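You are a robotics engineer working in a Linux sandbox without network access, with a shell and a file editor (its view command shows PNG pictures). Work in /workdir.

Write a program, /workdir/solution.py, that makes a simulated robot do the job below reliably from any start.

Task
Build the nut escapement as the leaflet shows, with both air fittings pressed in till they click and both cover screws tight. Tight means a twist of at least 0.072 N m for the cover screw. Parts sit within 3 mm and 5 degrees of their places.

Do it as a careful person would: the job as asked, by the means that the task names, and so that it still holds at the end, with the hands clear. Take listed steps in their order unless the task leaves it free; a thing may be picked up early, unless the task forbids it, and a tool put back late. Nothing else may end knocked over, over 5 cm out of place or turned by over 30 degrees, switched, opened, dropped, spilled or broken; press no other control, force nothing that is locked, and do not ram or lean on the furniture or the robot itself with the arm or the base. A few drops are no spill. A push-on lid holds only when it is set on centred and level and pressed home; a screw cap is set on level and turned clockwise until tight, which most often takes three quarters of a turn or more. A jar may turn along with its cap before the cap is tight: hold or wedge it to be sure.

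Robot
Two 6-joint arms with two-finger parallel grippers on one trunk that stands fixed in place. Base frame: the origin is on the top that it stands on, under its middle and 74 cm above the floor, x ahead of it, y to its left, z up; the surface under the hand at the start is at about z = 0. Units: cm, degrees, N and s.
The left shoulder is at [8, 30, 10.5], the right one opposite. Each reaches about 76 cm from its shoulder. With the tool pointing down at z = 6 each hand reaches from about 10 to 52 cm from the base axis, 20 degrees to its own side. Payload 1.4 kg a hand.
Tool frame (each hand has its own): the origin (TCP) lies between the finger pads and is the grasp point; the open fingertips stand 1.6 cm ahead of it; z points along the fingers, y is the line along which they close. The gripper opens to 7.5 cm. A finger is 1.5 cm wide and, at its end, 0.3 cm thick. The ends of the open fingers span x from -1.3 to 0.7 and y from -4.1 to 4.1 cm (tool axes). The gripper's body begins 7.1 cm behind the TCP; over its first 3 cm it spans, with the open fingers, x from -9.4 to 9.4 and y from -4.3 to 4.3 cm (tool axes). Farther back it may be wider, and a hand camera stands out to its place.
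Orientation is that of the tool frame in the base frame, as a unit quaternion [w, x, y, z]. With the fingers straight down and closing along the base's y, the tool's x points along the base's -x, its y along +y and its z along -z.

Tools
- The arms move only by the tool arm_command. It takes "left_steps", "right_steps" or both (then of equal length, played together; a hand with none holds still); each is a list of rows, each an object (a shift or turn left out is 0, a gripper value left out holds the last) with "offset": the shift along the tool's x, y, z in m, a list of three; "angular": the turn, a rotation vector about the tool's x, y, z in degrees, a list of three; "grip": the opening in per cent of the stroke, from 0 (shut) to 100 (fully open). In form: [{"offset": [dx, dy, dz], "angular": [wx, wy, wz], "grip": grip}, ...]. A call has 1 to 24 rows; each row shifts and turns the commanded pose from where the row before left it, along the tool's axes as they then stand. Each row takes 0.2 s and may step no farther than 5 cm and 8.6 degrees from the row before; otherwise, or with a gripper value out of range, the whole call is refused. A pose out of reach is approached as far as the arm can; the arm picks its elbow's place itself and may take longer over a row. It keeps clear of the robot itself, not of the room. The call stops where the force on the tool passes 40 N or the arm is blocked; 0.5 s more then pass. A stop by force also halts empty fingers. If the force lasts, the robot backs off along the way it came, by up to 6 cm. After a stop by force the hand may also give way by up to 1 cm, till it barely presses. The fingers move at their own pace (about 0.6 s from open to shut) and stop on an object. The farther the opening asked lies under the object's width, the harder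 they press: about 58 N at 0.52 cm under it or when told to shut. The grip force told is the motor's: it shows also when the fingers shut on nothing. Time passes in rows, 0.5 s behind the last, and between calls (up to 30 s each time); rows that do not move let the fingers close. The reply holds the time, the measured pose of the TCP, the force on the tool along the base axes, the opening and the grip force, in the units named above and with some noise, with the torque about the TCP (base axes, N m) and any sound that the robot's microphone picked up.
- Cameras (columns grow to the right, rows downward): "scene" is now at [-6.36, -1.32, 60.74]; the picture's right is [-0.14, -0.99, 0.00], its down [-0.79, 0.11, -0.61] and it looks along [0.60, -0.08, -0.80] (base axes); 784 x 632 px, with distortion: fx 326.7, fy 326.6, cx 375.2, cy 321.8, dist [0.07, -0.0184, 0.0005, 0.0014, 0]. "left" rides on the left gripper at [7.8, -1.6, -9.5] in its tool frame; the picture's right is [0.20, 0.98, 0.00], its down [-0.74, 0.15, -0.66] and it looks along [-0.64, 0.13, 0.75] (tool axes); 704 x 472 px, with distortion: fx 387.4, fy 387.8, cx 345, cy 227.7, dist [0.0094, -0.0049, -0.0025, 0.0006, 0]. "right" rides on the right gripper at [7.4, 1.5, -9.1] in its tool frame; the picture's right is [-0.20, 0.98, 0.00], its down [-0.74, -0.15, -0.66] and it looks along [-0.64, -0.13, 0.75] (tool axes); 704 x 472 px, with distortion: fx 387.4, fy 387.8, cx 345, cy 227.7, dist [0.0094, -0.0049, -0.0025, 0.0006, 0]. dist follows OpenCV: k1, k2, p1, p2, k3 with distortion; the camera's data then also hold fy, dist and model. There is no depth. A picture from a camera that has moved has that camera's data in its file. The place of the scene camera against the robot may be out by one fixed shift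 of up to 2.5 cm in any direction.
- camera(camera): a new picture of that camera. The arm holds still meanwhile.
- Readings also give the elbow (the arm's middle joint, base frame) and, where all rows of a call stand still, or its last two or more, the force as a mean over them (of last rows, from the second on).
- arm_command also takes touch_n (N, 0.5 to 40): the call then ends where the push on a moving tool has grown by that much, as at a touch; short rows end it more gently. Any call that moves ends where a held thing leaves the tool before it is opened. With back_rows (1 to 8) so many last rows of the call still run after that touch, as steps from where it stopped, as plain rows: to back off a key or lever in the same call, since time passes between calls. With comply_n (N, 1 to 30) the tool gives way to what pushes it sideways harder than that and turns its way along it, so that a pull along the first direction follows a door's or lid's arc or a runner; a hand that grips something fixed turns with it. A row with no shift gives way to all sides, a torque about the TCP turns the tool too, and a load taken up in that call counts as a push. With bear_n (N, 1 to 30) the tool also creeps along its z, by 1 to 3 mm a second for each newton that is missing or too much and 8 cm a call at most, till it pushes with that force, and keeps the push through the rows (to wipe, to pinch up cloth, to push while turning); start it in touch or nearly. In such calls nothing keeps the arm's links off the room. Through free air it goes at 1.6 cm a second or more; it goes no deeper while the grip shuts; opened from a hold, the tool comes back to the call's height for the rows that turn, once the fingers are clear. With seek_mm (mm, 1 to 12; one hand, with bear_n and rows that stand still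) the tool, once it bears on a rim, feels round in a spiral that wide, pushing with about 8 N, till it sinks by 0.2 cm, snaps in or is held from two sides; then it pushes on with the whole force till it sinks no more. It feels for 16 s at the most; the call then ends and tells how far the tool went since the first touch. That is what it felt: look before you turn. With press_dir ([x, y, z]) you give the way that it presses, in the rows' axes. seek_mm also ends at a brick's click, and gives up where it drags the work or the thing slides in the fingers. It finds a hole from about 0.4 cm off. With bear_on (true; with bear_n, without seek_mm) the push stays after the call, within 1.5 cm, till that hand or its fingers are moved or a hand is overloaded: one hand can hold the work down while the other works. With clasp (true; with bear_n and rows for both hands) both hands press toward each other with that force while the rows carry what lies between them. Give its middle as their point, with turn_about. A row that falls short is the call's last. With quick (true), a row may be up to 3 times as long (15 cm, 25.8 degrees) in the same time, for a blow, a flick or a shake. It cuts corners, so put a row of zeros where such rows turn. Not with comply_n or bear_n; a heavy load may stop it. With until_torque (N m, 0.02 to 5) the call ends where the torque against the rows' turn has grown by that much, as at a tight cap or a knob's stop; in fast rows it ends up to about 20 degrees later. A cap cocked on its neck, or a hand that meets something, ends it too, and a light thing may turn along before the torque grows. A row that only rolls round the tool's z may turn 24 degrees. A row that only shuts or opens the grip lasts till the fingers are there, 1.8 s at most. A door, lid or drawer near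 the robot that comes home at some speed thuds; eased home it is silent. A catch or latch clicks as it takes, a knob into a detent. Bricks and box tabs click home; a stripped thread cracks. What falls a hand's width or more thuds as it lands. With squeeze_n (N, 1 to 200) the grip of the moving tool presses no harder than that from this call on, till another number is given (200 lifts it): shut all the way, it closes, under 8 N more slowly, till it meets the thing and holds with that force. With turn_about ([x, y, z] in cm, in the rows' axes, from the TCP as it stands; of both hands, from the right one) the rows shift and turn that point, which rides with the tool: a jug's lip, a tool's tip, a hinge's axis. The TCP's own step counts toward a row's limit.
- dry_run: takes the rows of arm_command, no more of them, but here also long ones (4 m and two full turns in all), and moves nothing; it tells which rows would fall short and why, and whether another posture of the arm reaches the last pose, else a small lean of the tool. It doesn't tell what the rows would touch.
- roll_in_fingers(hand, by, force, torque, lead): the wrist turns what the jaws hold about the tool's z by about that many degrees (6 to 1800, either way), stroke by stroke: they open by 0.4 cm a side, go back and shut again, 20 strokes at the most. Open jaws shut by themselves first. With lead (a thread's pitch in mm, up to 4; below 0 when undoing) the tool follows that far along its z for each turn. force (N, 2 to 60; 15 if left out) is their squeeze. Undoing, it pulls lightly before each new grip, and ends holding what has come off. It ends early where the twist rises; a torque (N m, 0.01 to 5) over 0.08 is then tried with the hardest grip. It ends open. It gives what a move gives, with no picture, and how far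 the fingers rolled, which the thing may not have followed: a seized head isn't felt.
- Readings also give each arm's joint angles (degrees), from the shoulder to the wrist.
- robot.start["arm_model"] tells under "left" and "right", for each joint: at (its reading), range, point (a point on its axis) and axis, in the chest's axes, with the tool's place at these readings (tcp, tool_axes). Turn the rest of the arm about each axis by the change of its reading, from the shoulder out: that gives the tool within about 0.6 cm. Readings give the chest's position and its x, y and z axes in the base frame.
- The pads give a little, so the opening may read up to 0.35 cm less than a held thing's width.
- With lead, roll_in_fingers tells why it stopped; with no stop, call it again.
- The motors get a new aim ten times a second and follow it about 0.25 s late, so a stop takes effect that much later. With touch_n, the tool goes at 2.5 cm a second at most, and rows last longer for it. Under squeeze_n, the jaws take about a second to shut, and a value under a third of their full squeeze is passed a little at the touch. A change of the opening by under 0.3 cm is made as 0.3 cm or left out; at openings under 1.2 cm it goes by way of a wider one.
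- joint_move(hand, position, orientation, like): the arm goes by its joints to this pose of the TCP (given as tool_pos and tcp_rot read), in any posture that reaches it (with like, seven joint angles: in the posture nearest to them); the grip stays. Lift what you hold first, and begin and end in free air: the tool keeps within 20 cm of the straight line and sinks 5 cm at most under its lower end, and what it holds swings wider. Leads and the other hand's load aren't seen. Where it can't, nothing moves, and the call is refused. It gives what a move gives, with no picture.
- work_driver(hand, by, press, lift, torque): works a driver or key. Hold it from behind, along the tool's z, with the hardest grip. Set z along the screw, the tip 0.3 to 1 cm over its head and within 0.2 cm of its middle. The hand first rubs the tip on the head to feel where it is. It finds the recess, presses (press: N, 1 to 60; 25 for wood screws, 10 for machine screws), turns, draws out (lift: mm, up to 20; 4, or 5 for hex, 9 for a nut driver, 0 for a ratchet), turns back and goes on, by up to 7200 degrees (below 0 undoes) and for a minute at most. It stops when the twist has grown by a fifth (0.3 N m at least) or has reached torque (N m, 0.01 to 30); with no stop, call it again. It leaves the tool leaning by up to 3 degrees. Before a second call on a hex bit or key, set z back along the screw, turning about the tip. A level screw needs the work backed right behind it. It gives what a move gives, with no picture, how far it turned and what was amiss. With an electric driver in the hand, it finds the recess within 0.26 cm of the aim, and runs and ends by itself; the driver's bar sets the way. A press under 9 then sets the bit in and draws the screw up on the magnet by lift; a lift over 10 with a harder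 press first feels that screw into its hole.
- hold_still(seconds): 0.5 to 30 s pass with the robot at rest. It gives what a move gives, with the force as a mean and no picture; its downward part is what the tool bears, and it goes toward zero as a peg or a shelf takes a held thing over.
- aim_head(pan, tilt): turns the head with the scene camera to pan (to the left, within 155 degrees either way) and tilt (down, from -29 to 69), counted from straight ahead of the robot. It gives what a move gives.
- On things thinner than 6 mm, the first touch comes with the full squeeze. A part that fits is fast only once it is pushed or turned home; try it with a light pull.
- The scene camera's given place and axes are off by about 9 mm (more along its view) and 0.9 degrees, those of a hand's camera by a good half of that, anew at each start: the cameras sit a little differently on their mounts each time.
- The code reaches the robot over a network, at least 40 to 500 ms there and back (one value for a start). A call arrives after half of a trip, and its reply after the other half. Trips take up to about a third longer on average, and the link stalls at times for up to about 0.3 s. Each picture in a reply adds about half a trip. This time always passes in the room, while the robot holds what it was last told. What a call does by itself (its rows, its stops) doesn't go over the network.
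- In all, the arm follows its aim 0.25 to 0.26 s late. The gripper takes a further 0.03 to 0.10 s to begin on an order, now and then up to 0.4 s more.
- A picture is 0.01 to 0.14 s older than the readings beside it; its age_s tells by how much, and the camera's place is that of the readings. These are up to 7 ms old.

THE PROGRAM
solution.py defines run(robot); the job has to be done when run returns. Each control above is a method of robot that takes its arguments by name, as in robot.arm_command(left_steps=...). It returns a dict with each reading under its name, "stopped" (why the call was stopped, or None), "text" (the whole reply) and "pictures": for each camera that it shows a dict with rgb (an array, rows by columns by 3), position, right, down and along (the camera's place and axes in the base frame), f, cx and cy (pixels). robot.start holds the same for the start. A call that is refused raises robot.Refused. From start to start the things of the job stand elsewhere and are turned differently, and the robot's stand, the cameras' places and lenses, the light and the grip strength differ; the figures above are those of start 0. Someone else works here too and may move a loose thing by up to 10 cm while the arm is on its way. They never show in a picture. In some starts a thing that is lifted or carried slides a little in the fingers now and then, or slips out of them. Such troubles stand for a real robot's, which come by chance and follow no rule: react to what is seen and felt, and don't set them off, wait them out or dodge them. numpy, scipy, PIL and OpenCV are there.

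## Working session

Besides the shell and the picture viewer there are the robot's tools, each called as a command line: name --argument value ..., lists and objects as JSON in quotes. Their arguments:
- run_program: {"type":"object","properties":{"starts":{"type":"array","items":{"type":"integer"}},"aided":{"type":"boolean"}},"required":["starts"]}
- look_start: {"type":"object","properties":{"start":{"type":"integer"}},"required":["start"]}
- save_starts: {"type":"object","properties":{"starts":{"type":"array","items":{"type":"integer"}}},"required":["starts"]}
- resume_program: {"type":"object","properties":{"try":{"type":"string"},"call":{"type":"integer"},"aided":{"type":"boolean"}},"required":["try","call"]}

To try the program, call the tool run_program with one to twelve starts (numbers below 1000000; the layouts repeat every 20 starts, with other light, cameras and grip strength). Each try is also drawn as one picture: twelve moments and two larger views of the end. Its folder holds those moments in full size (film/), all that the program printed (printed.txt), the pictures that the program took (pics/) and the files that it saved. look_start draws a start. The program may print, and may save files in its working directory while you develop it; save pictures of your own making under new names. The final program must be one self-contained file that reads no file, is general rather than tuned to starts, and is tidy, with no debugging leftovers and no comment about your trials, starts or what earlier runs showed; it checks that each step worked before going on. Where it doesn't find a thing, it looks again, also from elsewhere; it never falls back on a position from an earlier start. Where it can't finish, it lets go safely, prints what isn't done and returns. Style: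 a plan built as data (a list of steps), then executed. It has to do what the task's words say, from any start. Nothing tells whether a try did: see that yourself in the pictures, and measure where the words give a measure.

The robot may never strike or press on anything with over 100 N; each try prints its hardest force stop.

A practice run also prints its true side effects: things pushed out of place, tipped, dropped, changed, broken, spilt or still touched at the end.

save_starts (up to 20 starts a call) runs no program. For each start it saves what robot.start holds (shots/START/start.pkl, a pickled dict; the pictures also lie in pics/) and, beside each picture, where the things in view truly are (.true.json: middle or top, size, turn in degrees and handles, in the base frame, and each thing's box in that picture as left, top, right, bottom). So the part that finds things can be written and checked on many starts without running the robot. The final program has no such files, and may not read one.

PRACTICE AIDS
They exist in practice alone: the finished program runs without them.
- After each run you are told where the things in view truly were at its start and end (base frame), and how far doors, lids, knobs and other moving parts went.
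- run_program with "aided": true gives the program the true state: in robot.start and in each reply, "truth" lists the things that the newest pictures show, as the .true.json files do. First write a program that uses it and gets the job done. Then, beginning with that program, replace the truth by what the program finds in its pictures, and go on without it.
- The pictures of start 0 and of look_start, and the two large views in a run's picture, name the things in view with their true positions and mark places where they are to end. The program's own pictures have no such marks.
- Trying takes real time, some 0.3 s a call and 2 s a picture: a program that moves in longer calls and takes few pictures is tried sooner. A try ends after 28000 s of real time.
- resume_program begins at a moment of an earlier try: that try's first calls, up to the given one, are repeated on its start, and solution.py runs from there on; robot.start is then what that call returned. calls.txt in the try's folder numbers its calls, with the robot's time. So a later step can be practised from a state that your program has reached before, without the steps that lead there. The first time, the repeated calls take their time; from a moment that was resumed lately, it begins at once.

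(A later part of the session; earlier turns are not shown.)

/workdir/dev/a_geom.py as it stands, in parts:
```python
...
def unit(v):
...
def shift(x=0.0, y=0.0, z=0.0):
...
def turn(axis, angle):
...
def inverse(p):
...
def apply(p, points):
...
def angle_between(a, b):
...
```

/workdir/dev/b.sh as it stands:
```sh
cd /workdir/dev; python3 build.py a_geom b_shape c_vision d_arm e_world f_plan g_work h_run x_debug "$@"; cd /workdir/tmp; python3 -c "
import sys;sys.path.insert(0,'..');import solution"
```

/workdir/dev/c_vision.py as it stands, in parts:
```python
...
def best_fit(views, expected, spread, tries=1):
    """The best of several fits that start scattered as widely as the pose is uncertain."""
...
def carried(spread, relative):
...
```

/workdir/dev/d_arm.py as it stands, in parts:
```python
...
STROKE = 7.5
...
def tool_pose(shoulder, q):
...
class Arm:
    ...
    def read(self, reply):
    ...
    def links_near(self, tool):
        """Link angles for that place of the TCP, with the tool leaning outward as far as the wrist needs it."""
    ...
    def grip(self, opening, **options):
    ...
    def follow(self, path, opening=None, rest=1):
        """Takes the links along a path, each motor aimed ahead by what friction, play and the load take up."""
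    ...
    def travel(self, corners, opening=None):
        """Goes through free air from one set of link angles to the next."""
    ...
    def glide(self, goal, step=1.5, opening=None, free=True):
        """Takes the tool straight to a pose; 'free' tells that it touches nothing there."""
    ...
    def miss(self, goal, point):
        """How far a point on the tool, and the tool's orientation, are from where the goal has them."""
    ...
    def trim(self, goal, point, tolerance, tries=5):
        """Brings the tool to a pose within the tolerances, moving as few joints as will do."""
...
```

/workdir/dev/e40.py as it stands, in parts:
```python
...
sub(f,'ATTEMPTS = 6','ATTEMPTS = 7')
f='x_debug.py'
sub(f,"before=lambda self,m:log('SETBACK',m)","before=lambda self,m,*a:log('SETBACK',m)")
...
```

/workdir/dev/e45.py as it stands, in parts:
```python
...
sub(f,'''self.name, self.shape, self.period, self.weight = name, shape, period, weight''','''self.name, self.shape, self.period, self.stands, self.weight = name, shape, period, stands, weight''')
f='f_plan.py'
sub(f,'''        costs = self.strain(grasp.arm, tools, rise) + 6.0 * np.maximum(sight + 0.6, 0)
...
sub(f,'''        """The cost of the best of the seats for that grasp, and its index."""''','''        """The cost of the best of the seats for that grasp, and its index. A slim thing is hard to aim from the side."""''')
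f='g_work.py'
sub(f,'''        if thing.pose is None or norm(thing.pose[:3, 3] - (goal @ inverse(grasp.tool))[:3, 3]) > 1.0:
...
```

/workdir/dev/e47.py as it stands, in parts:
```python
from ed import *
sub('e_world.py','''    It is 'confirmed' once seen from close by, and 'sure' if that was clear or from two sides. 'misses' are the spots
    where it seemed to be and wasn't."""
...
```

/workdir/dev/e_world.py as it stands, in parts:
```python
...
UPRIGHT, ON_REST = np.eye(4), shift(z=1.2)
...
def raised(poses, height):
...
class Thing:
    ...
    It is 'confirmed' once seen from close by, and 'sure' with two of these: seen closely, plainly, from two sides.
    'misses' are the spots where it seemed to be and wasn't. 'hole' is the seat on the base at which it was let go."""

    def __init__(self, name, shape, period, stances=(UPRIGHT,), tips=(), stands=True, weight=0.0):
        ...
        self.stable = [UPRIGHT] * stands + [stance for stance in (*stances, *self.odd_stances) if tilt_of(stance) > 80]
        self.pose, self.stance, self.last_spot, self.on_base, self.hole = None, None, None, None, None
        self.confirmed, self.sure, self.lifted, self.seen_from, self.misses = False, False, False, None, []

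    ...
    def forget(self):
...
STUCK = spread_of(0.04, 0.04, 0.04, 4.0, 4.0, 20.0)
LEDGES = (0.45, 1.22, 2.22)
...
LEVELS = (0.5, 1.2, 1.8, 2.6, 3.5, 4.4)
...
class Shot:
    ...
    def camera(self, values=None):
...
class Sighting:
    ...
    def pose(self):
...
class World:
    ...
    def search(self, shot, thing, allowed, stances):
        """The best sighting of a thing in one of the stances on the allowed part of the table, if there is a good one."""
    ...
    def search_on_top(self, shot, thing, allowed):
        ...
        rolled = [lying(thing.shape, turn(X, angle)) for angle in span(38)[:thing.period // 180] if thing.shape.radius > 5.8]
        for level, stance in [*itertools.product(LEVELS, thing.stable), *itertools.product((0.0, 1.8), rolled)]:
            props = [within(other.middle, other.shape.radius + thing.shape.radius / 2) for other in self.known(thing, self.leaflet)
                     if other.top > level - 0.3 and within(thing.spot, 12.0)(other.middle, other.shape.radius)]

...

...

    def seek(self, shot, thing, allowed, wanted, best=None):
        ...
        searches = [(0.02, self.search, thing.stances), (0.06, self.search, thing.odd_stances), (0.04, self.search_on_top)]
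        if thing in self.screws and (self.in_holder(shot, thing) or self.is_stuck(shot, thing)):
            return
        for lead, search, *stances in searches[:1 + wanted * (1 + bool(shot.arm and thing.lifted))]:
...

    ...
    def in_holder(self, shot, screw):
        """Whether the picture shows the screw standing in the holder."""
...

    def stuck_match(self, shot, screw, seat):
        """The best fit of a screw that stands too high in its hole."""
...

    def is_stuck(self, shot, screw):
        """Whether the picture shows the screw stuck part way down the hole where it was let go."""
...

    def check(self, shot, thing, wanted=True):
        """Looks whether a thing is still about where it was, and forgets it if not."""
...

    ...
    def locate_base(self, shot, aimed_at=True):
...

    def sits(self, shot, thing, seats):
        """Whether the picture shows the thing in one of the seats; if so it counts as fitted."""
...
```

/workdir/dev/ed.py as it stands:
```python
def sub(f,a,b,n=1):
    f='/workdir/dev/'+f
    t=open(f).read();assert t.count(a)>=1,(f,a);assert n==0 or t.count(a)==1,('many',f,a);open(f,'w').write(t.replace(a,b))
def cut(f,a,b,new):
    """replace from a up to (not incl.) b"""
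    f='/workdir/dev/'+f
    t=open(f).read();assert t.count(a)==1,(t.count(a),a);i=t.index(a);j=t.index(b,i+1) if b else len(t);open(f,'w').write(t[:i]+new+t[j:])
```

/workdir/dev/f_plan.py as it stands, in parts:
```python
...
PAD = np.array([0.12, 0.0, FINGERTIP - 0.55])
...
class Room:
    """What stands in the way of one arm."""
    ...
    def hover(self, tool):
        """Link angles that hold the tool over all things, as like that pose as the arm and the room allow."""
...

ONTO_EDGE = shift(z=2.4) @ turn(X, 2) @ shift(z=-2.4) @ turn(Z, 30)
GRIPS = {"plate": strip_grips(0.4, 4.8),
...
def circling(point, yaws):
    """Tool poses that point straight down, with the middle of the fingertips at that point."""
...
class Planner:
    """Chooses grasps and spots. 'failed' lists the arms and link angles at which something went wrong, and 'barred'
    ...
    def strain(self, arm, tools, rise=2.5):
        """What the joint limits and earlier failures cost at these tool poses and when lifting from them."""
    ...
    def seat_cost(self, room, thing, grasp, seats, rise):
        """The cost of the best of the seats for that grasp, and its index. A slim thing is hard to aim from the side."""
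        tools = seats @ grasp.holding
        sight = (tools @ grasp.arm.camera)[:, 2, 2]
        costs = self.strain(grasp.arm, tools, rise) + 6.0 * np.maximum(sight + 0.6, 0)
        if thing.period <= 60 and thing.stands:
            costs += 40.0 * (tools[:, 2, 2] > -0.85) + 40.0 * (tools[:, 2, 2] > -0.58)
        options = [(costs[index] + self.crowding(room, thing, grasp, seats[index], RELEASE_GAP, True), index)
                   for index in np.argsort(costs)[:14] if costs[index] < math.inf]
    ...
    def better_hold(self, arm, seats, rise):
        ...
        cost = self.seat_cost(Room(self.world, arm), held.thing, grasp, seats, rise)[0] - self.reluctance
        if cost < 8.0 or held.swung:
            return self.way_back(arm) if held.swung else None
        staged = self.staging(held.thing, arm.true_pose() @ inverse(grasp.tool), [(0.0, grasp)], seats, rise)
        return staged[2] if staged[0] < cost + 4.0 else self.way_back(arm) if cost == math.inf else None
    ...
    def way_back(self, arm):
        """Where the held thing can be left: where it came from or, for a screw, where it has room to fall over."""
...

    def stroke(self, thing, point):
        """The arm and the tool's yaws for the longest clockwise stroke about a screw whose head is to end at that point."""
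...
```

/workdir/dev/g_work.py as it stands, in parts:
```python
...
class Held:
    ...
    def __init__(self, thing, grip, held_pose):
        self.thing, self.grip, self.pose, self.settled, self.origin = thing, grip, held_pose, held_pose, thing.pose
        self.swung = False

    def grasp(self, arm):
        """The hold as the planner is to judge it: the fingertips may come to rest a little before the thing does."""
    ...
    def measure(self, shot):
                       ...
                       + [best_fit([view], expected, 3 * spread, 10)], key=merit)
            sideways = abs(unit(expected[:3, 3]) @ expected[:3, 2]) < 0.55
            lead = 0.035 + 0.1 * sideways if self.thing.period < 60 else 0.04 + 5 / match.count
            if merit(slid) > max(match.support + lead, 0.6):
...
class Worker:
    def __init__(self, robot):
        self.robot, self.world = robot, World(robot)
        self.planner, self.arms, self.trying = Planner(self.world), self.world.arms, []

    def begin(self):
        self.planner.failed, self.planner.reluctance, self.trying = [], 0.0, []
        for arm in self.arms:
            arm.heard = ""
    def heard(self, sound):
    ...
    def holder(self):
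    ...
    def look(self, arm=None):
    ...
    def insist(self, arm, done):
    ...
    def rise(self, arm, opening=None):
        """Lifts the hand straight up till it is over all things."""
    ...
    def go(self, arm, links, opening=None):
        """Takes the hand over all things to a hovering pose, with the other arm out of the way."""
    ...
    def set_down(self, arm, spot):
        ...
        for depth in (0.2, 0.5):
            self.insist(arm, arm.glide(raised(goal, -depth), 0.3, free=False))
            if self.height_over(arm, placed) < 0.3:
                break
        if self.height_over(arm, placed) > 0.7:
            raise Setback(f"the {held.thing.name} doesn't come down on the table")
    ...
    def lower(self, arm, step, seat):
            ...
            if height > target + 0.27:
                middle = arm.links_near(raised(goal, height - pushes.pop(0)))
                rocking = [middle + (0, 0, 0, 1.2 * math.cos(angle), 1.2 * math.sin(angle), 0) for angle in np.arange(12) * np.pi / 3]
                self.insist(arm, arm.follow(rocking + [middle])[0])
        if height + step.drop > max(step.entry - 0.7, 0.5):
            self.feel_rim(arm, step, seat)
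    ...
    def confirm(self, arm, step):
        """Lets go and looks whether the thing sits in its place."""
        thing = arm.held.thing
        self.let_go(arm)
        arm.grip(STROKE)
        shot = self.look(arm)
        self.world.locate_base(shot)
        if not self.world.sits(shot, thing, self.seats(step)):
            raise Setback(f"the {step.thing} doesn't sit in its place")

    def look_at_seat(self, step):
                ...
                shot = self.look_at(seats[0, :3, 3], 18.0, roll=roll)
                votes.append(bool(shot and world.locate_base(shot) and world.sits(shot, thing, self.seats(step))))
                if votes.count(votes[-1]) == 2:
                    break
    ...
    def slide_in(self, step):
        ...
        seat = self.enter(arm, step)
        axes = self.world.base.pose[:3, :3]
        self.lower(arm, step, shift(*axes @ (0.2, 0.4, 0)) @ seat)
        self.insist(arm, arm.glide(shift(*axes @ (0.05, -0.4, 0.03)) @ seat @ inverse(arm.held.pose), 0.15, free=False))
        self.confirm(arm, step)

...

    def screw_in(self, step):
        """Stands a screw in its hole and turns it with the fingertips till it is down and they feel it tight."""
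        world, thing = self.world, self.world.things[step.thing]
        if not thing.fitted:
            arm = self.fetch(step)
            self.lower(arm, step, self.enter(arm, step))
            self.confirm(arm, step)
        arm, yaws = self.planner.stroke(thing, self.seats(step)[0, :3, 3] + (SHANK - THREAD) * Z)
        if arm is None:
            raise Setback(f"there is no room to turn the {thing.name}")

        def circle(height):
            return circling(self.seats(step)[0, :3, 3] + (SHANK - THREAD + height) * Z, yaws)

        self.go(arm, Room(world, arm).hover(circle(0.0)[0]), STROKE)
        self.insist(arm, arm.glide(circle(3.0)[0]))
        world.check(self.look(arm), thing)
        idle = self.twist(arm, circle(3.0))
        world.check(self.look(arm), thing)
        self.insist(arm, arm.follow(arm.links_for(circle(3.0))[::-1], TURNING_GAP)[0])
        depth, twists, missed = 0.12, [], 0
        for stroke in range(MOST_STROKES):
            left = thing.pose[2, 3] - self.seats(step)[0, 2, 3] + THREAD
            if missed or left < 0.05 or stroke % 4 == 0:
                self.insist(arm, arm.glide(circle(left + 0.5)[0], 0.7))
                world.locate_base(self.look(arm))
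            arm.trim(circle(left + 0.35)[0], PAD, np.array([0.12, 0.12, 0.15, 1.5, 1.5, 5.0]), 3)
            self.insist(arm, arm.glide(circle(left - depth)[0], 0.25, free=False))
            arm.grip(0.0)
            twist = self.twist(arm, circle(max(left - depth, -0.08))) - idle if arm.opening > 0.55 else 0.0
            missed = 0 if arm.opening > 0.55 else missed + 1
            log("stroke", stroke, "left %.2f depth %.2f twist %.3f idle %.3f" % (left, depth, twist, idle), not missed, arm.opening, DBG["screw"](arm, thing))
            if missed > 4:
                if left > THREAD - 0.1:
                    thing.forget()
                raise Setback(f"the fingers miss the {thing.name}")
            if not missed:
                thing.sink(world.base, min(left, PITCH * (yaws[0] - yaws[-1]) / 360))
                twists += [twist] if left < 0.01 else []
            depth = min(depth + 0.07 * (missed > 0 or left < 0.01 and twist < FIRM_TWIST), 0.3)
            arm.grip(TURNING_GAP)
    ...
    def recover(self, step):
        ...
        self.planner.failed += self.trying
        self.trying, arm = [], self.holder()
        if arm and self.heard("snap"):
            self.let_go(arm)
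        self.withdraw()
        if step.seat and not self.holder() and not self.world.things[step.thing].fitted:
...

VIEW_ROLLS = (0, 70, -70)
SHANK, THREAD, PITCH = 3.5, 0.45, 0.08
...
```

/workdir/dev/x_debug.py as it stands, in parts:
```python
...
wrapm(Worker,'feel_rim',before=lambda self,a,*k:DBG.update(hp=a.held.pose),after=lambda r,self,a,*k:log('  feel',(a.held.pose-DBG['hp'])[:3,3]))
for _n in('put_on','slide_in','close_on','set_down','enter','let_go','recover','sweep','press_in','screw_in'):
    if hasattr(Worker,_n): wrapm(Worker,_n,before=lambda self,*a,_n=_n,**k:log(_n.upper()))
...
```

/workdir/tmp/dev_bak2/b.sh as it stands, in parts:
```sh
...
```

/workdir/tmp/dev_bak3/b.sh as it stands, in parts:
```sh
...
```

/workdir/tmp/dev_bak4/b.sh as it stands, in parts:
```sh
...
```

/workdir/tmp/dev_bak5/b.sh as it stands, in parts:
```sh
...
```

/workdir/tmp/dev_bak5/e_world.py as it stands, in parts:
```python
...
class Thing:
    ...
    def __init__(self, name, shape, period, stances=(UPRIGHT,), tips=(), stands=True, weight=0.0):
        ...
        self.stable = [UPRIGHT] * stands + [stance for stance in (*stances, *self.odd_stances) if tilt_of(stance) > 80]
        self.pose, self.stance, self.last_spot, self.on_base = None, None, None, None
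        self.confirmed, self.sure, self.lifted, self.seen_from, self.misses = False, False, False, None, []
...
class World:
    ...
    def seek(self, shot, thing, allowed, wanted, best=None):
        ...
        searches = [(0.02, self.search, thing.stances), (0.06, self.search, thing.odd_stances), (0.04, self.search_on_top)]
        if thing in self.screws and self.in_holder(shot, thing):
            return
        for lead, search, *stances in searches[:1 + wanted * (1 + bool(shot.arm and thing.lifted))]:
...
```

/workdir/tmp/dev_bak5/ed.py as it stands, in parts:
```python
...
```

```bash
cd /workdir/dev; cat > e48.py <<'E'
from ed import *
sub('e_world.py','''    'misses' are the spots where it seemed to be and wasn't. 'hole' is the seat on the base at which it was let go."""
''','''    'misses' are the spots where it seemed to be and wasn't."""
''')
sub('e_world.py','''self.pose, self.stance, self.last_spot, self.on_base, self.hole = None, None, None, None, None''','''self.pose, self.stance, self.last_spot, self.on_base = None, None, None, None''')
sub('e_world.py','''        if thing in self.screws and (self.in_holder(shot, thing) or self.is_stuck(shot, thing)):
''','''        if thing in self.screws and self.in_holder(shot, thing):
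''')
cut('e_world.py','    def stuck_match(','    def check(','')
sub('e_world.py','''    def sits(self''','''    def is_stuck(self, shot, screw, seat):
        """Whether the picture shows the screw hanging askew on one of the ledges in its hole."""
        view, back = self.view(shot, screw, seat), inverse(shot.camera())
        matches = [best_fit([view], back @ raised(seat, height), carried(STUCK, shift(z=height - 2.4)), 8) for height in LEDGES]
        return any(match.support > 0.75 and match.count > 25 for match in matches)

    def sits(self''')
sub('e_world.py','''        for level, stance in [*itertools.product(LEVELS, thing.stable), *itertools.product((0.0, 1.8), rolled)]:
''','''        on_tip = [(4.6, UPRIGHT)] * (not thing.stands)
        for level, stance in [*itertools.product(LEVELS, thing.stable), *itertools.product((0.0, 1.8), rolled), *on_tip]:
''')
sub('f_plan.py','''ONTO_EDGE = shift(z=2.4) @ turn(X, 2)''','''ONTO_EDGE = shift(z=2.55) @ turn(X, 2)''')
sub('f_plan.py','''        """The cost of the best of the seats for that grasp, and its index. A slim thing is hard to aim from the side."""
        tools = seats @ grasp.holding
        sight = (tools @ grasp.arm.camera)[:, 2, 2]
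        costs = self.strain(grasp.arm, tools, rise) + 6.0 * np.maximum(sight + 0.6, 0)
        if thing.period <= 60 and thing.stands:
            costs += 40.0 * (tools[:, 2, 2] > -0.85) + 40.0 * (tools[:, 2, 2] > -0.58)
''','''        """The cost of the best of the seats for that grasp, and its index. A slim thing is hard to aim if it is held
        from the side or seen from its end."""
        tools = seats @ grasp.holding
        sight = (tools @ grasp.arm.camera)[:, 2, 2]
        costs = self.strain(grasp.arm, tools, rise) + 6.0 * np.maximum(sight + 0.6, 0)
        if thing.period <= 60 and thing.stands:
            slant = angle_between((grasp.holding @ grasp.arm.camera)[:3, 3] - thing.shape.middle, Z)
            costs += 40.0 * (tools[:, 2, 2] > -0.85) + 40.0 * (tools[:, 2, 2] > -0.58) + 0.25 * max(30.0 - slant, 0.0)
''')
sub('f_plan.py','''        if cost < 8.0 or held.swung:
            return self.way_back(arm) if held.swung else None
''','''        if held.swung or held.failures > 1:
            return self.way_back(arm)
        if cost < 8.0:
            return None
''')
sub('f_plan.py',"def stroke(self, thing, point):","def stroke(self, point):")
sub('g_work.py','''        self.swung = False

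''','''        self.swung, self.failures = False, 0

''')
sub('g_work.py','''            sideways = abs(unit(expected[:3, 3]) @ expected[:3, 2]) < 0.55
            lead = 0.035 + 0.1 * sideways if''','''            unclear = abs(unit(expected[:3, 3]) @ expected[:3, 2]) < 0.55 or firm.count < 43
            lead = 0.035 + 0.1 * unclear if''')
sub('g_work.py','''free=False))
            if self.height_over(arm, seat) < step.entry - (0.45 if step.lean else 0.3):
''','''free=False))
                seat, askew = self.sight_seat(arm, step, seat), True
            if self.height_over(arm, seat) < step.entry - (0.4 if step.lean else 0.3):
''')
sub('g_work.py','''                middle = arm.links_near(raised(goal, height - pushes.pop(0)))
                rocking = [middle + (0, 0, 0, 1.2 * math.cos(angle), 1.2 * math.sin(angle), 0) for angle in np.arange(12) * np.pi / 3]
                self.insist(arm, arm.follow(rocking + [middle])[0])
''','''                middles = [arm.links_near(raised(goal, height - pushes.pop(0)))] * len(ROCKING)
                if arm.held.thing in self.world.screws and len(pushes) < 5 and height + step.drop < step.entry - 0.6:
                    self.insist(arm, arm.glide(raised(goal, height + 0.4), 0.35, free=False))
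                    middles[:9] = np.linspace(arm.links_near(raised(goal, height + 0.1)), middles[-1], 9)
                self.insist(arm, arm.follow(middles + ROCKING)[0])
''')
sub('g_work.py','''VIEW_ROLLS = (0''','''ROCKING = np.array([(0, 0, 0, 1.2 * math.cos(angle), 1.2 * math.sin(angle), 0) for angle in np.arange(12) * np.pi / 3] + [(0,) * 6])
VIEW_ROLLS = (0''')
sub('g_work.py','''        """Lets go and looks whether the thing sits in its place."""
        thing = arm.held.thing
        self.let_go(arm)
        arm.grip(STROKE)
        shot = self.look(arm)
        self.world.locate_base(shot)
        if not self.world.sits(shot, thing, self.seats(step)):
''','''        """Lets go and looks whether the thing sits in its place."""
        if arm.held:
            self.let_go(arm)
        arm.grip(STROKE)
        shot = self.look(arm)
        self.world.locate_base(shot)
        if not self.world.sits(shot, self.world.things[step.thing], self.seats(step)):
''')
sub('g_work.py','''                votes.append(bool(shot and world.locate_base(shot) and world.sits(shot, thing, self.seats(step))))
''','''                usable = bool(shot and world.locate_base(shot))
                votes.append(usable and world.sits(shot, thing, self.seats(step)))
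                self.stuck |= usable and thing in world.screws and world.is_stuck(shot, thing, self.seats(step)[0])
''')
sub('g_work.py','''        self.planner, self.arms, self.trying = Planner(self.world), self.world.arms, []

    def begin(self):
        self.planner.failed, self.planner.reluctance, self.trying = [], 0.0, []
''','''        self.planner, self.arms, self.trying, self.stuck = Planner(self.world), self.world.arms, [], False

    def begin(self):
        self.planner.failed, self.planner.reluctance, self.trying, self.stuck = [], 0.0, [], False
''')
cut('g_work.py','    def screw_in(self','        self.insist(arm, arm.glide(circle(3.0)[0]))','''    def screw_in(self, step):
        """Stands a screw in its hole and tightens it."""
        thing = self.world.things[step.thing]
        if not thing.fitted and self.stuck:
            self.straighten(step)
        elif not thing.fitted:
            arm = self.fetch(step)
            self.lower(arm, step, self.enter(arm, step))
            self.confirm(arm, step)
        self.tighten(step)

    def hover_over_screw(self, step):
        """Takes a hand over the screw. Returns the arm, its turn in one stroke and the stroke's poses at any height."""
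        arm, yaws = self.planner.stroke(self.seats(step)[0, :3, 3] + (SHANK - THREAD) * Z)
        if arm is None:
            raise Setback(f"there is no room to turn the {step.thing}")

        def circle(height):
            return circling(self.seats(step)[0, :3, 3] + (SHANK - THREAD + height) * Z, yaws)

        self.go(arm, Room(self.world, arm).hover(circle(0.0)[0]), STROKE)
        return arm, yaws[0] - yaws[-1], circle

    def straighten(self, step):
        """Pinches a screw that hangs askew in its hole from one side after another, till it drops."""
        thing = self.world.things[step.thing]
        thing.forget()
        thing.last_spot = self.seats(step)[0, :3, 3]
        arm, _, circle = self.hover_over_screw(step)
        self.insist(arm, arm.glide(circle(3.8)[0]))
        self.world.locate_base(self.look(arm))
        tools = circle(1.0)
        self.insist(arm, arm.glide(tools[0], 0.7, 3.2))
        for tool in tools[np.arange(6) * 11 % len(tools)]:
            self.insist(arm, arm.travel([arm.links_near(tool)]))
            arm.trim(tool, PAD, np.array([0.08, 0.08, 0.12, 1.5, 1.5, 5.0]), 3)
            arm.grip(0.0)
            dropped = arm.grip(0.0) and arm.opening < 0.3
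            arm.grip(3.2)
            if dropped:
                break
        self.rise(arm)
        self.confirm(arm, step)

    def tighten(self, step):
        """Turns the screw with the fingertips till it is down and they feel it tight."""
        world, thing = self.world, self.world.things[step.thing]
        arm, sweep, circle = self.hover_over_screw(step)
''')
sub('g_work.py',"PITCH * (yaws[0] - yaws[-1]) / 360","PITCH * sweep / 360")
sub('g_work.py','''        self.trying, arm = [], self.holder()
        if arm and self.heard("snap"):
            self.let_go(arm)
''','''        self.trying, self.stuck, arm = [], False, self.holder()
        if arm and self.heard("snap"):
            self.let_go(arm)
        elif arm:
            arm.held.failures += 1
''')
sub('x_debug.py',"'screw_in')","'screw_in','straighten','tighten')")
E
python3 e48.py; grep -n "def angle_between" -A3 a_geom.py; cat t72.py; python3 t72.py 033_start86 'first fitting' 71,72,73,74,75
```

```text
80:def angle_between(a, b):
81-    return math.degrees(math.acos(np.clip(unit(a) @ unit(b), -1.0, 1.0)))
82-
83-
from st import *
import sys,e_world
run=sys.argv[1];name=sys.argv[2].replace('1','first ').replace('2','second ');ims=[]
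for n in map(int,sys.argv[3].split(',')):
    k,sh=state(run,n);w=k.world;th=w.things[name];t0=time.time();th.lifted=True;th.forget()
    if len(sys.argv)>4: th.last_spot=np.array([*map(float,sys.argv[4].split(',')),0])
    log=[];oi=Sighting.__init__
    def init(s,*a,**kw): oi(s,*a,**kw);log.append(s) if s.view.shape is th.shape else 0
    Sighting.__init__=init
    r=w.search_on_top(sh,th,w.on_table);Sighting.__init__=oi
    print(n,'result',r is not None,len(log),'%.0fs'%(time.time()-t0))
    log.sort(key=lambda s:-s.merit)
    for s in log[:3]: print('  ',apply(s.pose,th.shape.middle).round(1),'tilt %.0f sup %.2f in %.2f out %.2f pal %.2f vis %.2f bor %.2f'%(tilt_of(s.pose),s.match.support,s.inner,s.outer,s.palest,s.match.in_sight,s.view.borrowed(s.match.seen)),s.good,s.clear,'clash',w.clashes(th,s),'gap %.2f'%w.gaps(th,s.pose).min())
    s=r or log[0];ims.append(overlay([(s.view,s.match.seen)],2,250,text=str(n)))
mont(ims,min(len(ims),4),'/workdir/tmp/a.png',1)
71 result True 39 7s
   [35.6 -7.4  5.9] tilt 1 sup 0.79 in 0.93 out 0.24 pal 0.85 vis 1.00 bor 0.13 True True clash False gap 0.05
   [ 40.4 -19.8   1.7] tilt 88 sup 0.72 in 0.74 out 0.89 pal 0.02 vis 0.94 bor 0.22 False False clash False gap -0.13
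   [51.6  5.7  3.2] tilt 87 sup 0.66 in 0.90 out 0.87 pal 0.05 vis 0.84 bor 0.08 False False clash False gap 2.91
72 result True 39 5s
   [35.6 -7.4  5.9] tilt 1 sup 0.83 in 0.89 out 0.26 pal 0.80 vis 0.93 bor 0.05 True True clash False gap -0.01
   [35.6 -7.4  5.9] tilt 1 sup 0.83 in 0.89 out 0.26 pal 0.80 vis 0.93 bor 0.05 True True clash False gap -0.01
   [35.6 -7.4  5.9] tilt 2 sup 0.82 in 0.90 out 0.23 pal 0.78 vis 0.94 bor 0.05 True True clash False gap -0.01
73 result True 41 8s
   [35.6 -7.2  5.8] tilt 9 sup 0.79 in 0.92 out 0.25 pal 0.82 vis 0.91 bor 0.05 True True clash False gap -0.10
   [35.7 -7.2  5.8] tilt 6 sup 0.76 in 0.93 out 0.22 pal 0.85 vis 0.90 bor 0.06 True False clash False gap -0.07
   [35.7 -7.2  5.8] tilt 6 sup 0.76 in 0.93 out 0.22 pal 0.85 vis 0.90 bor 0.06 True False clash False gap -0.07
74 result True 41 6s
   [35.6 -7.4  5.9] tilt 0 sup 0.86 in 0.77 out 0.25 pal 0.47 vis 1.00 bor 0.01 True False clash False gap 0.03
   [35.6 -7.4  5.9] tilt 0 sup 0.86 in 0.77 out 0.25 pal 0.47 vis 1.00 bor 0.01 True False clash False gap 0.03
   [35.5 -7.4  5.9] tilt 0 sup 0.85 in 0.76 out 0.25 pal 0.45 vis 1.00 bor 0.01 True False clash False gap 0.08
75 result True 39 8s
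   [35.5 -7.2  6. ] tilt 2 sup 0.82 in 0.93 out 0.25 pal 0.88 vis 1.00 bor 0.08 True True clash False gap 0.08
   [56.5 -2.2  4.9] tilt 92 sup 0.78 in 0.77 out 0.56 pal 0.02 vis 1.00 bor 0.00 False False clash False gap 1.32
   [56.5 -2.2  4.9] tilt 92 sup 0.78 in 0.77 out 0.56 pal 0.02 vis 1.00 bor 0.00 False False clash False gap 1.32
```

```bash
cd /workdir; for s in 88 92; do echo == $s; grep -B9 -A9 "SETBACK the shuttle" runs/033_start$s/log.txt | grep -E "height|SITS|held|SETB|plan" | cut -c1-130; done; echo == 89; grep -B42 "SETBACK the cylinder" runs/033_start89/log.txt | grep -E "height|SITS|held|SETB|plan" | cut -c1-130 | sed -n '1,8p;$p'; cd dev; python3 fake.py 0.01 5 13 2>&1 | tail
```

```text
== 88
 374.7 #45   held shuttle [ 0.04 -0.03 -0.03 -0.05 -0.18 -0.34] sup 0.94 n 171 open 2.3 true err [-0.04  0.1   0.11] tilt 0.7/0
 383.8 #45   height 0.95 off [ 0.02  0.27  0.95 -0.9  -0.26  0.08] lag [-0.26  1.19 -0.44 -0.02 -0.49 -0.6 ] F [-1.3 -1.7  0.7]
 385.3 #45   height 0.18 off [-0.14  0.21  0.18  0.04 -0.19  0.02] lag [-0.36 -1.64  1.15 -0.95  0.42 -0.61] F [4.3 3.3 0.7]
 386.6 #45   height 0.09 off [-0.2   0.16  0.09  0.12  0.36  0.27] lag [-0.31 -1.14  0.82 -0.69 -0.43 -0.33] F [4.  4.2 2.3]
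 393.1 #46 SITS shuttle False [-0.03  0.4   0.05  0.17 -0.01  0.22] sup 0.94
 393.1 #46 SETBACK the shuttle doesn't sit in its place
 398.2 #47 SITS shuttle False [-0.03  0.4   0.05  0.08  0.06  0.12] sup 0.93
 401.8 #48 SITS shuttle False [-0.01  0.4   0.04  0.12 -0.17  0.  ] sup 0.93
== 92
 443.7 #44   held shuttle [-0.02 -0.02  0.01  0.08 -0.17 -0.2 ] sup 0.93 n 200 open 2.29 true err [ 0.09 -0.05 -0.03] tilt 1.1/1
 453.2 #44   height 1.12 off [ 0.15  0.14  1.12 -0.81 -0.61 -0.15] lag [ 0.41  0.94  0.18  0.47  0.23 -0.33] F [-2.  -1.7 -0.4]
 454.7 #44   height 0.22 off [-0.14  0.08  0.22  0.05  0.32 -0.05] lag [-0.28 -1.17  0.95 -0.57 -0.23 -0.35] F [3.3 2.3 1.2]
 456.0 #44   height 0.06 off [-0.12  0.15  0.06  0.21  0.23 -0.09] lag [ 0.58  1.07  1.42 -1.11  0.5  -0.39] F [ 2.  -0.5  6.4]
 463.1 #45 SITS shuttle False [-0.01  0.16  0.5  -1.36  1.76 -1.72] sup 0.81
 463.1 #45 SETBACK the shuttle doesn't sit in its place
 468.3 #46 SITS shuttle False [0.11 0.47 0.06 0.15 0.3  0.08] sup 0.91
 472.0 #47 SITS shuttle False [ 0.11  0.43  0.1  -0.17 -0.43 -0.26] sup 0.89
== 89
 426.5 #40   height 1.16 off [ 0.12 -0.05  1.16  0.12  0.13  0.1 ] lag [-0.23  1.53 -0.24  0.42 -0.52  0.47] F [-5.7 -4.7 -2.1]
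 434.4 #40   height 1.08 off [-0.19  0.01  1.08 -0.05  0.73  0.06] lag [-0.21  1.19 -1.23 -0.48 -0.53  0.37] F [-4.8 -4.8 -2.4]
 435.7 #41   held cylinder [ 0.06 -0.02  0.02 -0.13  0.19  0.14] sup 0.93 n 200 open 2.92 true err [-0.01 -0.02  0.01] tilt 0.3/1
 444.5 #42   held cylinder [ 0.05 -0.02  0.02 -0.1   0.17  0.11] sup 0.93 n 200 open 2.92 true err [-0.04 -0.03 -0.03] tilt 0.5/1
 447.8 #43   held cylinder [ 0.06 -0.02  0.02 -0.09  0.21  0.11] sup 0.93 n 200 open 2.92 true err [0.04 0.02 0.02] tilt 0.7/1
 457.6 #43   height 1.07 off [-0.01 -0.06  1.07 -0.77  0.5   0.2 ] lag [-0.15  1.53 -0.84  0.44 -0.54 -0.41] F [-3.4 -2.3  0.3]
 462.7 #43   height 1.18 off [-0.33  0.2   1.18 -0.26  1.13 -0.12] lag [-0.16  1.58 -0.98 -0.37 -0.63  0.38] F [-4.2 -3.9  0.1]
 474.7 #43   height 1.14 off [0.07 0.16 1.14 0.33 0.68 0.16] lag [-0.13  1.78 -0.4  -0.16  0.26 -0.34] F [0.3 1.2 3.5]
 537.5 #47 SETBACK the cylinder doesn't go in
Setback: the first screw slipped out of the fingers.
The escapement is built.
5 t 1111 calls 564 cpu 25
The escapement is built.
13 t 1124 calls 541 cpu 19
```

```bash
cd /workdir/dev; cat > t86.py <<'E'
from h_run import *
import re,glob,pickle
for d in sorted(glob.glob('/workdir/runs/029_*')+glob.glob('/workdir/runs/033_*')):
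    try: M=pickle.load(open(d+'/moves.pkl','rb'))
    except Exception: continue
    L=open(d+'/log.txt').read().split('\n');t=None
    for i,l in enumerate(L):
        if 'SITS shuttle' in l and 'LET_GO' in L[i-2]+L[i-1]+L[i-3]:
            h=[x for x in L[i-6:i] if 'height' in x][-1];t=float(h.split()[0]);off=re.search(r'off \[(.*?)\]',h).group(1).split()[:3]
            j=[k for k,m in enumerate(M) if abs(m[1]-t)<0.06][0];sh=np.array([6,30*(1 if M[j][0]=='left' else -1),6.])
            P=lambda q:apply(tool_pose(sh,q),PAD)
            print(d[-11:-8],d[-2:],M[j][0][0],off,'moved',(P(M[j+1][3])-P(M[j][3])).round(2),'F',M[j+1][6].round(0),re.search(r'SITS shuttle (\w+ \[.{17})',l).group(1))
E
python3 t86.py
```

```text
029 48 r ['-0.12', '0.05', '-0.04'] moved [-0.75  0.29  0.23] F [4. 4. 0.] True [ 0.04  0.02  0.02
029 54 l ['-0.07', '-0.05', '-0.01'] moved [-0.38 -0.01  0.06] F [ 4. -1.  0.] True [ 0.14 -0.    0.04
029 56 r ['-0.13', '-0.', '0.06'] moved [-0.62  0.17  0.04] F [5. 4. 1.] True [ 0.12  0.02  0.03
029 60 r ['-0.08', '-0.04', '-0.06'] moved [-0.66  0.17  0.22] F [5. 4. 0.] True [0.08 0.02 0.   0.
029 62 r ['-0.02', '0.03', '-0.'] moved [-0.4   0.17  0.08] F [5. 3. 0.] True [ 0.    0.02  0.  
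029 64 l ['-0.06', '-0.03', '0.05'] moved [-0.36  0.1   0.02] F [ 5. -2.  0.] True [0.09 0.02 0.01 0.
029 67 r ['-0.12', '0.08', '0.12'] moved [-0.38  0.22  0.09] F [6. 2. 2.] False [ 0.12  0.32  0.1 
029 67 r ['-0.1', '0.07', '0.01'] moved [-0.6   0.28  0.11] F [ 4.  3. -1.] True [-0.06  0.01  0.03
029 70 r ['-0.03', '-0.16', '0.07'] moved [-0.48  0.27 -0.04] F [6. 3. 3.] True [ 0.04  0.02  0.03
029 73 l ['-0.14', '-0.06', '0.05'] moved [-0.38 -0.07 -0.01] F [ 6. -1.  0.] True [0.14 0.02 0.02 0.
029 75 l ['-0.21', '-0.11', '0.08'] moved [-0.29 -0.   -0.  ] F [ 6. -4.  2.] True [-0.05  0.01  0.01
029 79 r ['-0.05', '-0.03', '0.12'] moved [-0.54  0.16  0.03] F [6. 2. 2.] True [ 0.06  0.01  0.03
033 54 l ['-0.08', '-0.2', '-0.01'] moved [-0.35 -0.18  0.05] F [ 5. -1.  1.] True [ 0.12 -0.    0.04
033 58 l ['-0.1', '-0.05', '-0.04'] moved [-0.52 -0.18  0.15] F [ 5. -0.  2.] True [ 0.12  0.02  0.01
033 60 r ['-0.15', '-0.04', '0.01'] moved [-0.63  0.16  0.17] F [5. 3. 0.] True [0.09 0.02 0.   0.
033 82 r ['-0.07', '-0.16', '-0.'] moved [-0.43  0.23  0.08] F [5. 3. 2.] True [0.07 0.01 0.02 0.
033 85 r ['-0.07', '-0.04', '0.13'] moved [-0.51  0.21 -0.02] F [5. 2. 2.] True [ 0.06  0.01  0.03
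033 86 r ['-0.04', '-0.12', '-0.08'] moved [-0.5   0.28  0.18] F [5. 3. 2.] True [ 0.09  0.02  0.03
033 88 r ['-0.2', '0.16', '0.09'] moved [-0.43  0.23  0.07] F [6. 3. 2.] False [-0.03  0.4   0.05
033 88 l ['-0.06', '-0.01', '0.1'] moved [-0.43 -0.01  0.07] F [ 5. -3.  1.] True [0.12 0.03 0.02 0.
033 89 l ['-0.02', '-0.04', '0.03'] moved [-0.53 -0.17  0.01] F [ 7. -3.  0.] True [0.14 0.03 0.02 0.
033 91 l ['-0.04', '-0.07', '0.01'] moved [-0.38  0.01  0.09] F [ 4. -2.  2.] True [ 0.08 -0.    0.03
033 92 r ['-0.12', '0.15', '0.06'] moved [-0.21  0.06  0.16] F [6. 2. 3.] False [-0.01  0.16  0.5 
033 92 r ['-0.03', '-0.12', '-0.'] moved [-0.51  0.34  0.12] F [ 5.  2. -1.] True [-0.03  0.01  0.03
033 99 r ['-0.05', '-0.04', '0.01'] moved [-0.47  0.19  0.08] F [6. 2. 2.] True [0.04 0.07 0.02 0.
```

```bash
cd /workdir/dev; python3 - <<'E'
from ed import *
sub('g_work.py','''        axes = self.world.base.pose[:3, :3]
        self.lower(arm, step, shift(*axes @ (0.2, 0.4, 0)) @ seat)
        self.insist(arm, arm.glide(shift(*axes @ (0.05, -0.4, 0.03)) @ seat @ inverse(arm.held.pose), 0.15, free=False))
''','''        axes, goal = self.world.base.pose[:3, :3], seat @ inverse(arm.held.pose)
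        self.lower(arm, step, shift(*axes @ (0.2, 0.4, 0)) @ seat)
        for beyond in (0.4, 0.7, 1.0):
            self.insist(arm, arm.glide(shift(*axes @ (0.05, -beyond, 0.03)) @ goal, 0.15, free=False))
            if arm.miss(goal, PAD)[:3] @ axes[:, 1] > 0.13:
                break
''')
E
cat fake.py | head -70
```

```text
# control-flow smoke test: ideal kinematic robot, vision replaced by beliefs
from t17 import *
import h_run,g_work,random
from h_run import *
class Fake:
    class Refused(Exception): pass
    def __init__(s,st):
        s.start=st;s.t=0;s.P={};s.op={'left':7.5,'right':7.5};s.width=0;s.say='';s.mz=.05;s.calls=0;s.slip=0
        for k in s.op:
            w,x,y,z=st[k+'_tcp_rot'];s.P[k]=pose(st[k+'_tool_pos'],Rotation.from_quat([x,y,z,w]).as_matrix())
        s.cam={k:inverse(s.P[k])@stated_pose(st['pictures'][k]) for k in s.op}
    def reply(s,stopped=None):
        r={'time':s.t,'stopped':stopped,'text':'x '+s.say};s.say='';s.calls+=1
        for k,o in(('left',1),('right',-1)):
            P=s.P[k];x,y,z,w=Rotation.from_matrix(P[:3,:3]).as_quat();q=joint_angles(s.sh[k],P);q[[0,4,5]]*=-o;q[4]+=90
            r.update({k+'_tool_pos':P[:3,3].tolist(),k+'_tcp_rot':[w,x,y,z],k+'_joint angles':np.insert(q,2,0),k+'_opening':s.op[k],k+'_wrist_force':[0,0,0],k+'_moment':[0,0,s.mz]})
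        return r
    def arm_command(s,**a):
        for k in s.op:
            rows=a.get(k+'_steps',());assert len(rows)<=24
            for row in rows:
                assert norm(row['offset'])<=.05 and norm(row['angular'])<=8.6,row
                s.P[k]=s.P[k]@from_twist(np.r_[np.array(row['offset'])*100,row['angular']]);s.t+=.2
                if 'grip' in row: s.op[k]=max(row['grip']*.075,s.width*(row['grip']<5))
            if rows and any(x.held and x.side==k for x in s.w.arms) and random.random()<s.slip: s.op[k]=0;return s.reply('left the tool')
        s.t+=.8;return s.reply()
    def joint_move(s,hand,position,orientation):
        w,x,y,z=orientation;s.P[hand]=pose(position,Rotation.from_quat([x,y,z,w]).as_matrix());return s.reply()
    def dry_run(s,**a): return {'text':'every row is in reach'}
    def aim_head(s,**a): return s.reply()
    def camera(s,camera):
        p=dict(s.start['pictures'][camera])
        if camera!='scene':
            C=s.P[camera]@s.cam[camera];p.update(position=C[:3,3],right=C[:3,0],down=C[:3,1],along=C[:3,2])
        return {'pictures':{camera:p},'text':''}
import d_arm
d_arm.FRICTION_LAG[:]=.001;d_arm.AZIMUTH_PLAY=0.
def go(lay,slip=0):
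    R=Fake(pickle.load(open(f'/workdir/shots/{lay}/start.pkl','rb')));R.slip=slip;B=build(lay)
    for n,t in B.things.items():
        if t.pose is None and n.split()[-1] in GRIPS: t.pose,t.stance=flat(20,B.base.pose[1,3]-14)@t.stable[0],t.stable[0]
    def survey(k,step):
        R.w=w=k.world;R.sh={a.side:a.shoulder for a in w.arms}
        for n,t in B.things.items(): w.things[n].pose,w.things[n].stance=t.pose,t.stance
        bare(w);k.park()
    PLAN[0].skill=survey
    def review(w,shot,wanted=None):
        if wanted.pose is None: wanted.pose,wanted.stance=flat(20,w.base.pose[1,3]-14,0,random.random()*360)@wanted.stable[0],wanted.stable[0]
        wanted.confirmed=wanted.sure=True;bare(w)
    World.review=review;World.check=lambda *a:None;World.locate_base=lambda *a:True;World.locate_fitted=lambda *a:None
    World.shows=lambda w,shot,th,seat,l=0:(True,seat) if th.pose is not None else (False,None);Held.measure=lambda *a:None
    if not hasattr(Worker,'_c'): Worker._c,Worker._p,Worker._t=Worker.close_on,Worker.press,Worker.twist
    def close_on(k,th,g): R.width=g.grip.width;return k._c(th,g)
    def press(k,arm): R.say='heard: snap';k._p(arm)
    def twist(k,arm,tools):
        R.width=.88;R.mz=.25 if arm.opening<1 else .05;return k._t(arm,tools)
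    Worker.close_on,Worker.press,Worker.twist=close_on,press,twist
    g_work.log=lambda *a:None;g_work.DBG={'screw':lambda *a:0}
    t0=time.time();run(R);print(lay,'t',round(R.t),'calls',R.calls,'cpu %.0f'%(time.time()-t0),flush=True)
if __name__=='__main__':
    for a in sys.argv[2:]: go(int(a),float(sys.argv[1]))
```

```bash
cd /workdir/dev; cat rs.py; cat > t87.py <<'E'
import fake
from fake import *
og=fake.run
def run2(R):
    sh=World.shows;cnt=[0]
    def shows(w,shot,th,seat,l=0):
        if th in w.screws:
            cnt[0]+=1
            if cnt[0]<4: return False,None
            return True,seat
        return sh(w,shot,th,seat,l)
    World.shows=shows;World.is_stuck=lambda *a:True
    st=Worker.straighten
    def s2(k,step): print('straighten',R.t);st(k,step);print('done',R.t)
    Worker.straighten=s2
    og(R)
fake.run=run2
fake.go(9)
E
python3 t87.py
```

```text
# python3 rs.py run n step [last_step]: solution.py that goes on from look n of that run
import sys,glob,pickle,base64,os
run,n,k=sys.argv[1],int(sys.argv[2]),int(sys.argv[3]);last=int(sys.argv[4]) if len(sys.argv)>4 else 13
d=glob.glob(f'/workdir/runs/{run}*')[0];s=pickle.load(open(d+f'/s{n:03d}.pkl','rb'))['state'];st=pickle.load(open('/workdir/shots/0/start.pkl','rb'))
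blob=base64.b64encode(pickle.dumps((s,st['arm_model'],st['chest position']))).decode()
os.system('sh b.sh')
open('/workdir/solution.py','a').write(f'''

import base64
def _run(robot):
    s,model,chest=pickle.loads(base64.b64decode("{blob}"))
    class Proxy:
        def __getattr__(self,name): return getattr(robot,name)
    R=Proxy();R.start=dict(robot.hold_still(seconds=0.5));R.start.update({{'arm_model':model,'chest position':chest}})
    R.start['pictures']={{c:robot.camera(camera=c)['pictures'][c] for c in('left','right')}}
    k=Worker(R);w=k.world
    w.errors.values,w.errors.spread,w.base_anchor,w.mats,w.bare=s['values'],s['spread'],s['anchor'],s['mats'],s['bare']
    for n_,(p,st,ob,c,ls,lf) in s['things'].items():
        t=w.things[n_];t.pose,t.stance,t.on_base,t.confirmed,t.last_spot,t.lifted=p,st,ob,c,ls,lf
    for a,(q,pl,op,cam,h,sh) in zip(w.arms,s['arms']):
        a.joints,a.play,a.camera,a.shoulder=q,pl,cam,sh;a.read(R.start);a.aim=a.joints.copy()
        if h:
            g=Grip((0,0,0),X,1);g.__dict__.update(h[3]);a.held=Held(w.things[h[0]],g,h[1]);a.held.settled=h[2]
    DBG['n']=300
    try: k.recover(PLAN[{k}])
    except Setback: pass
    left=list(itertools.dropwhile(lambda step:carry_out(k,step),PLAN[{k}:{last}]))
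    k.finish();print('left',[x.thing for x in left])
''')
print([l.split()[0] for l in open(d+'/calls.txt') if l.split()[3:4]==['camera']][n-1])
Setback: the first screw doesn't sit in its place.
straighten 513.9999999999901
done 566.1999999999954
The escapement is built.
9 t 1198 calls 587 cpu 22
```

```bash
cd /workdir/dev && sh b.sh && rm -rf /workdir/tmp/dev_bak6 && cp -r /workdir/dev /workdir/tmp/dev_bak6; wc -l *.py | grep -E " [a-hx]_"; wc /workdir/solution.py; free -m; df -h /workdir | tail -1
```

```text
    96 a_geom.py
   301 b_shape.py
   326 c_vision.py
   346 d_arm.py
   490 e_world.py
   325 f_plan.py
   643 g_work.py
    52 h_run.py
    91 x_debug.py
  2663  15920 143459 /workdir/solution.py
               total        used        free      shared  buff/cache   available
Mem:            3984         375        3522          13         329        3609
Swap:              0           0           0
/dev/vda        252G   10G   72G  13% /
```

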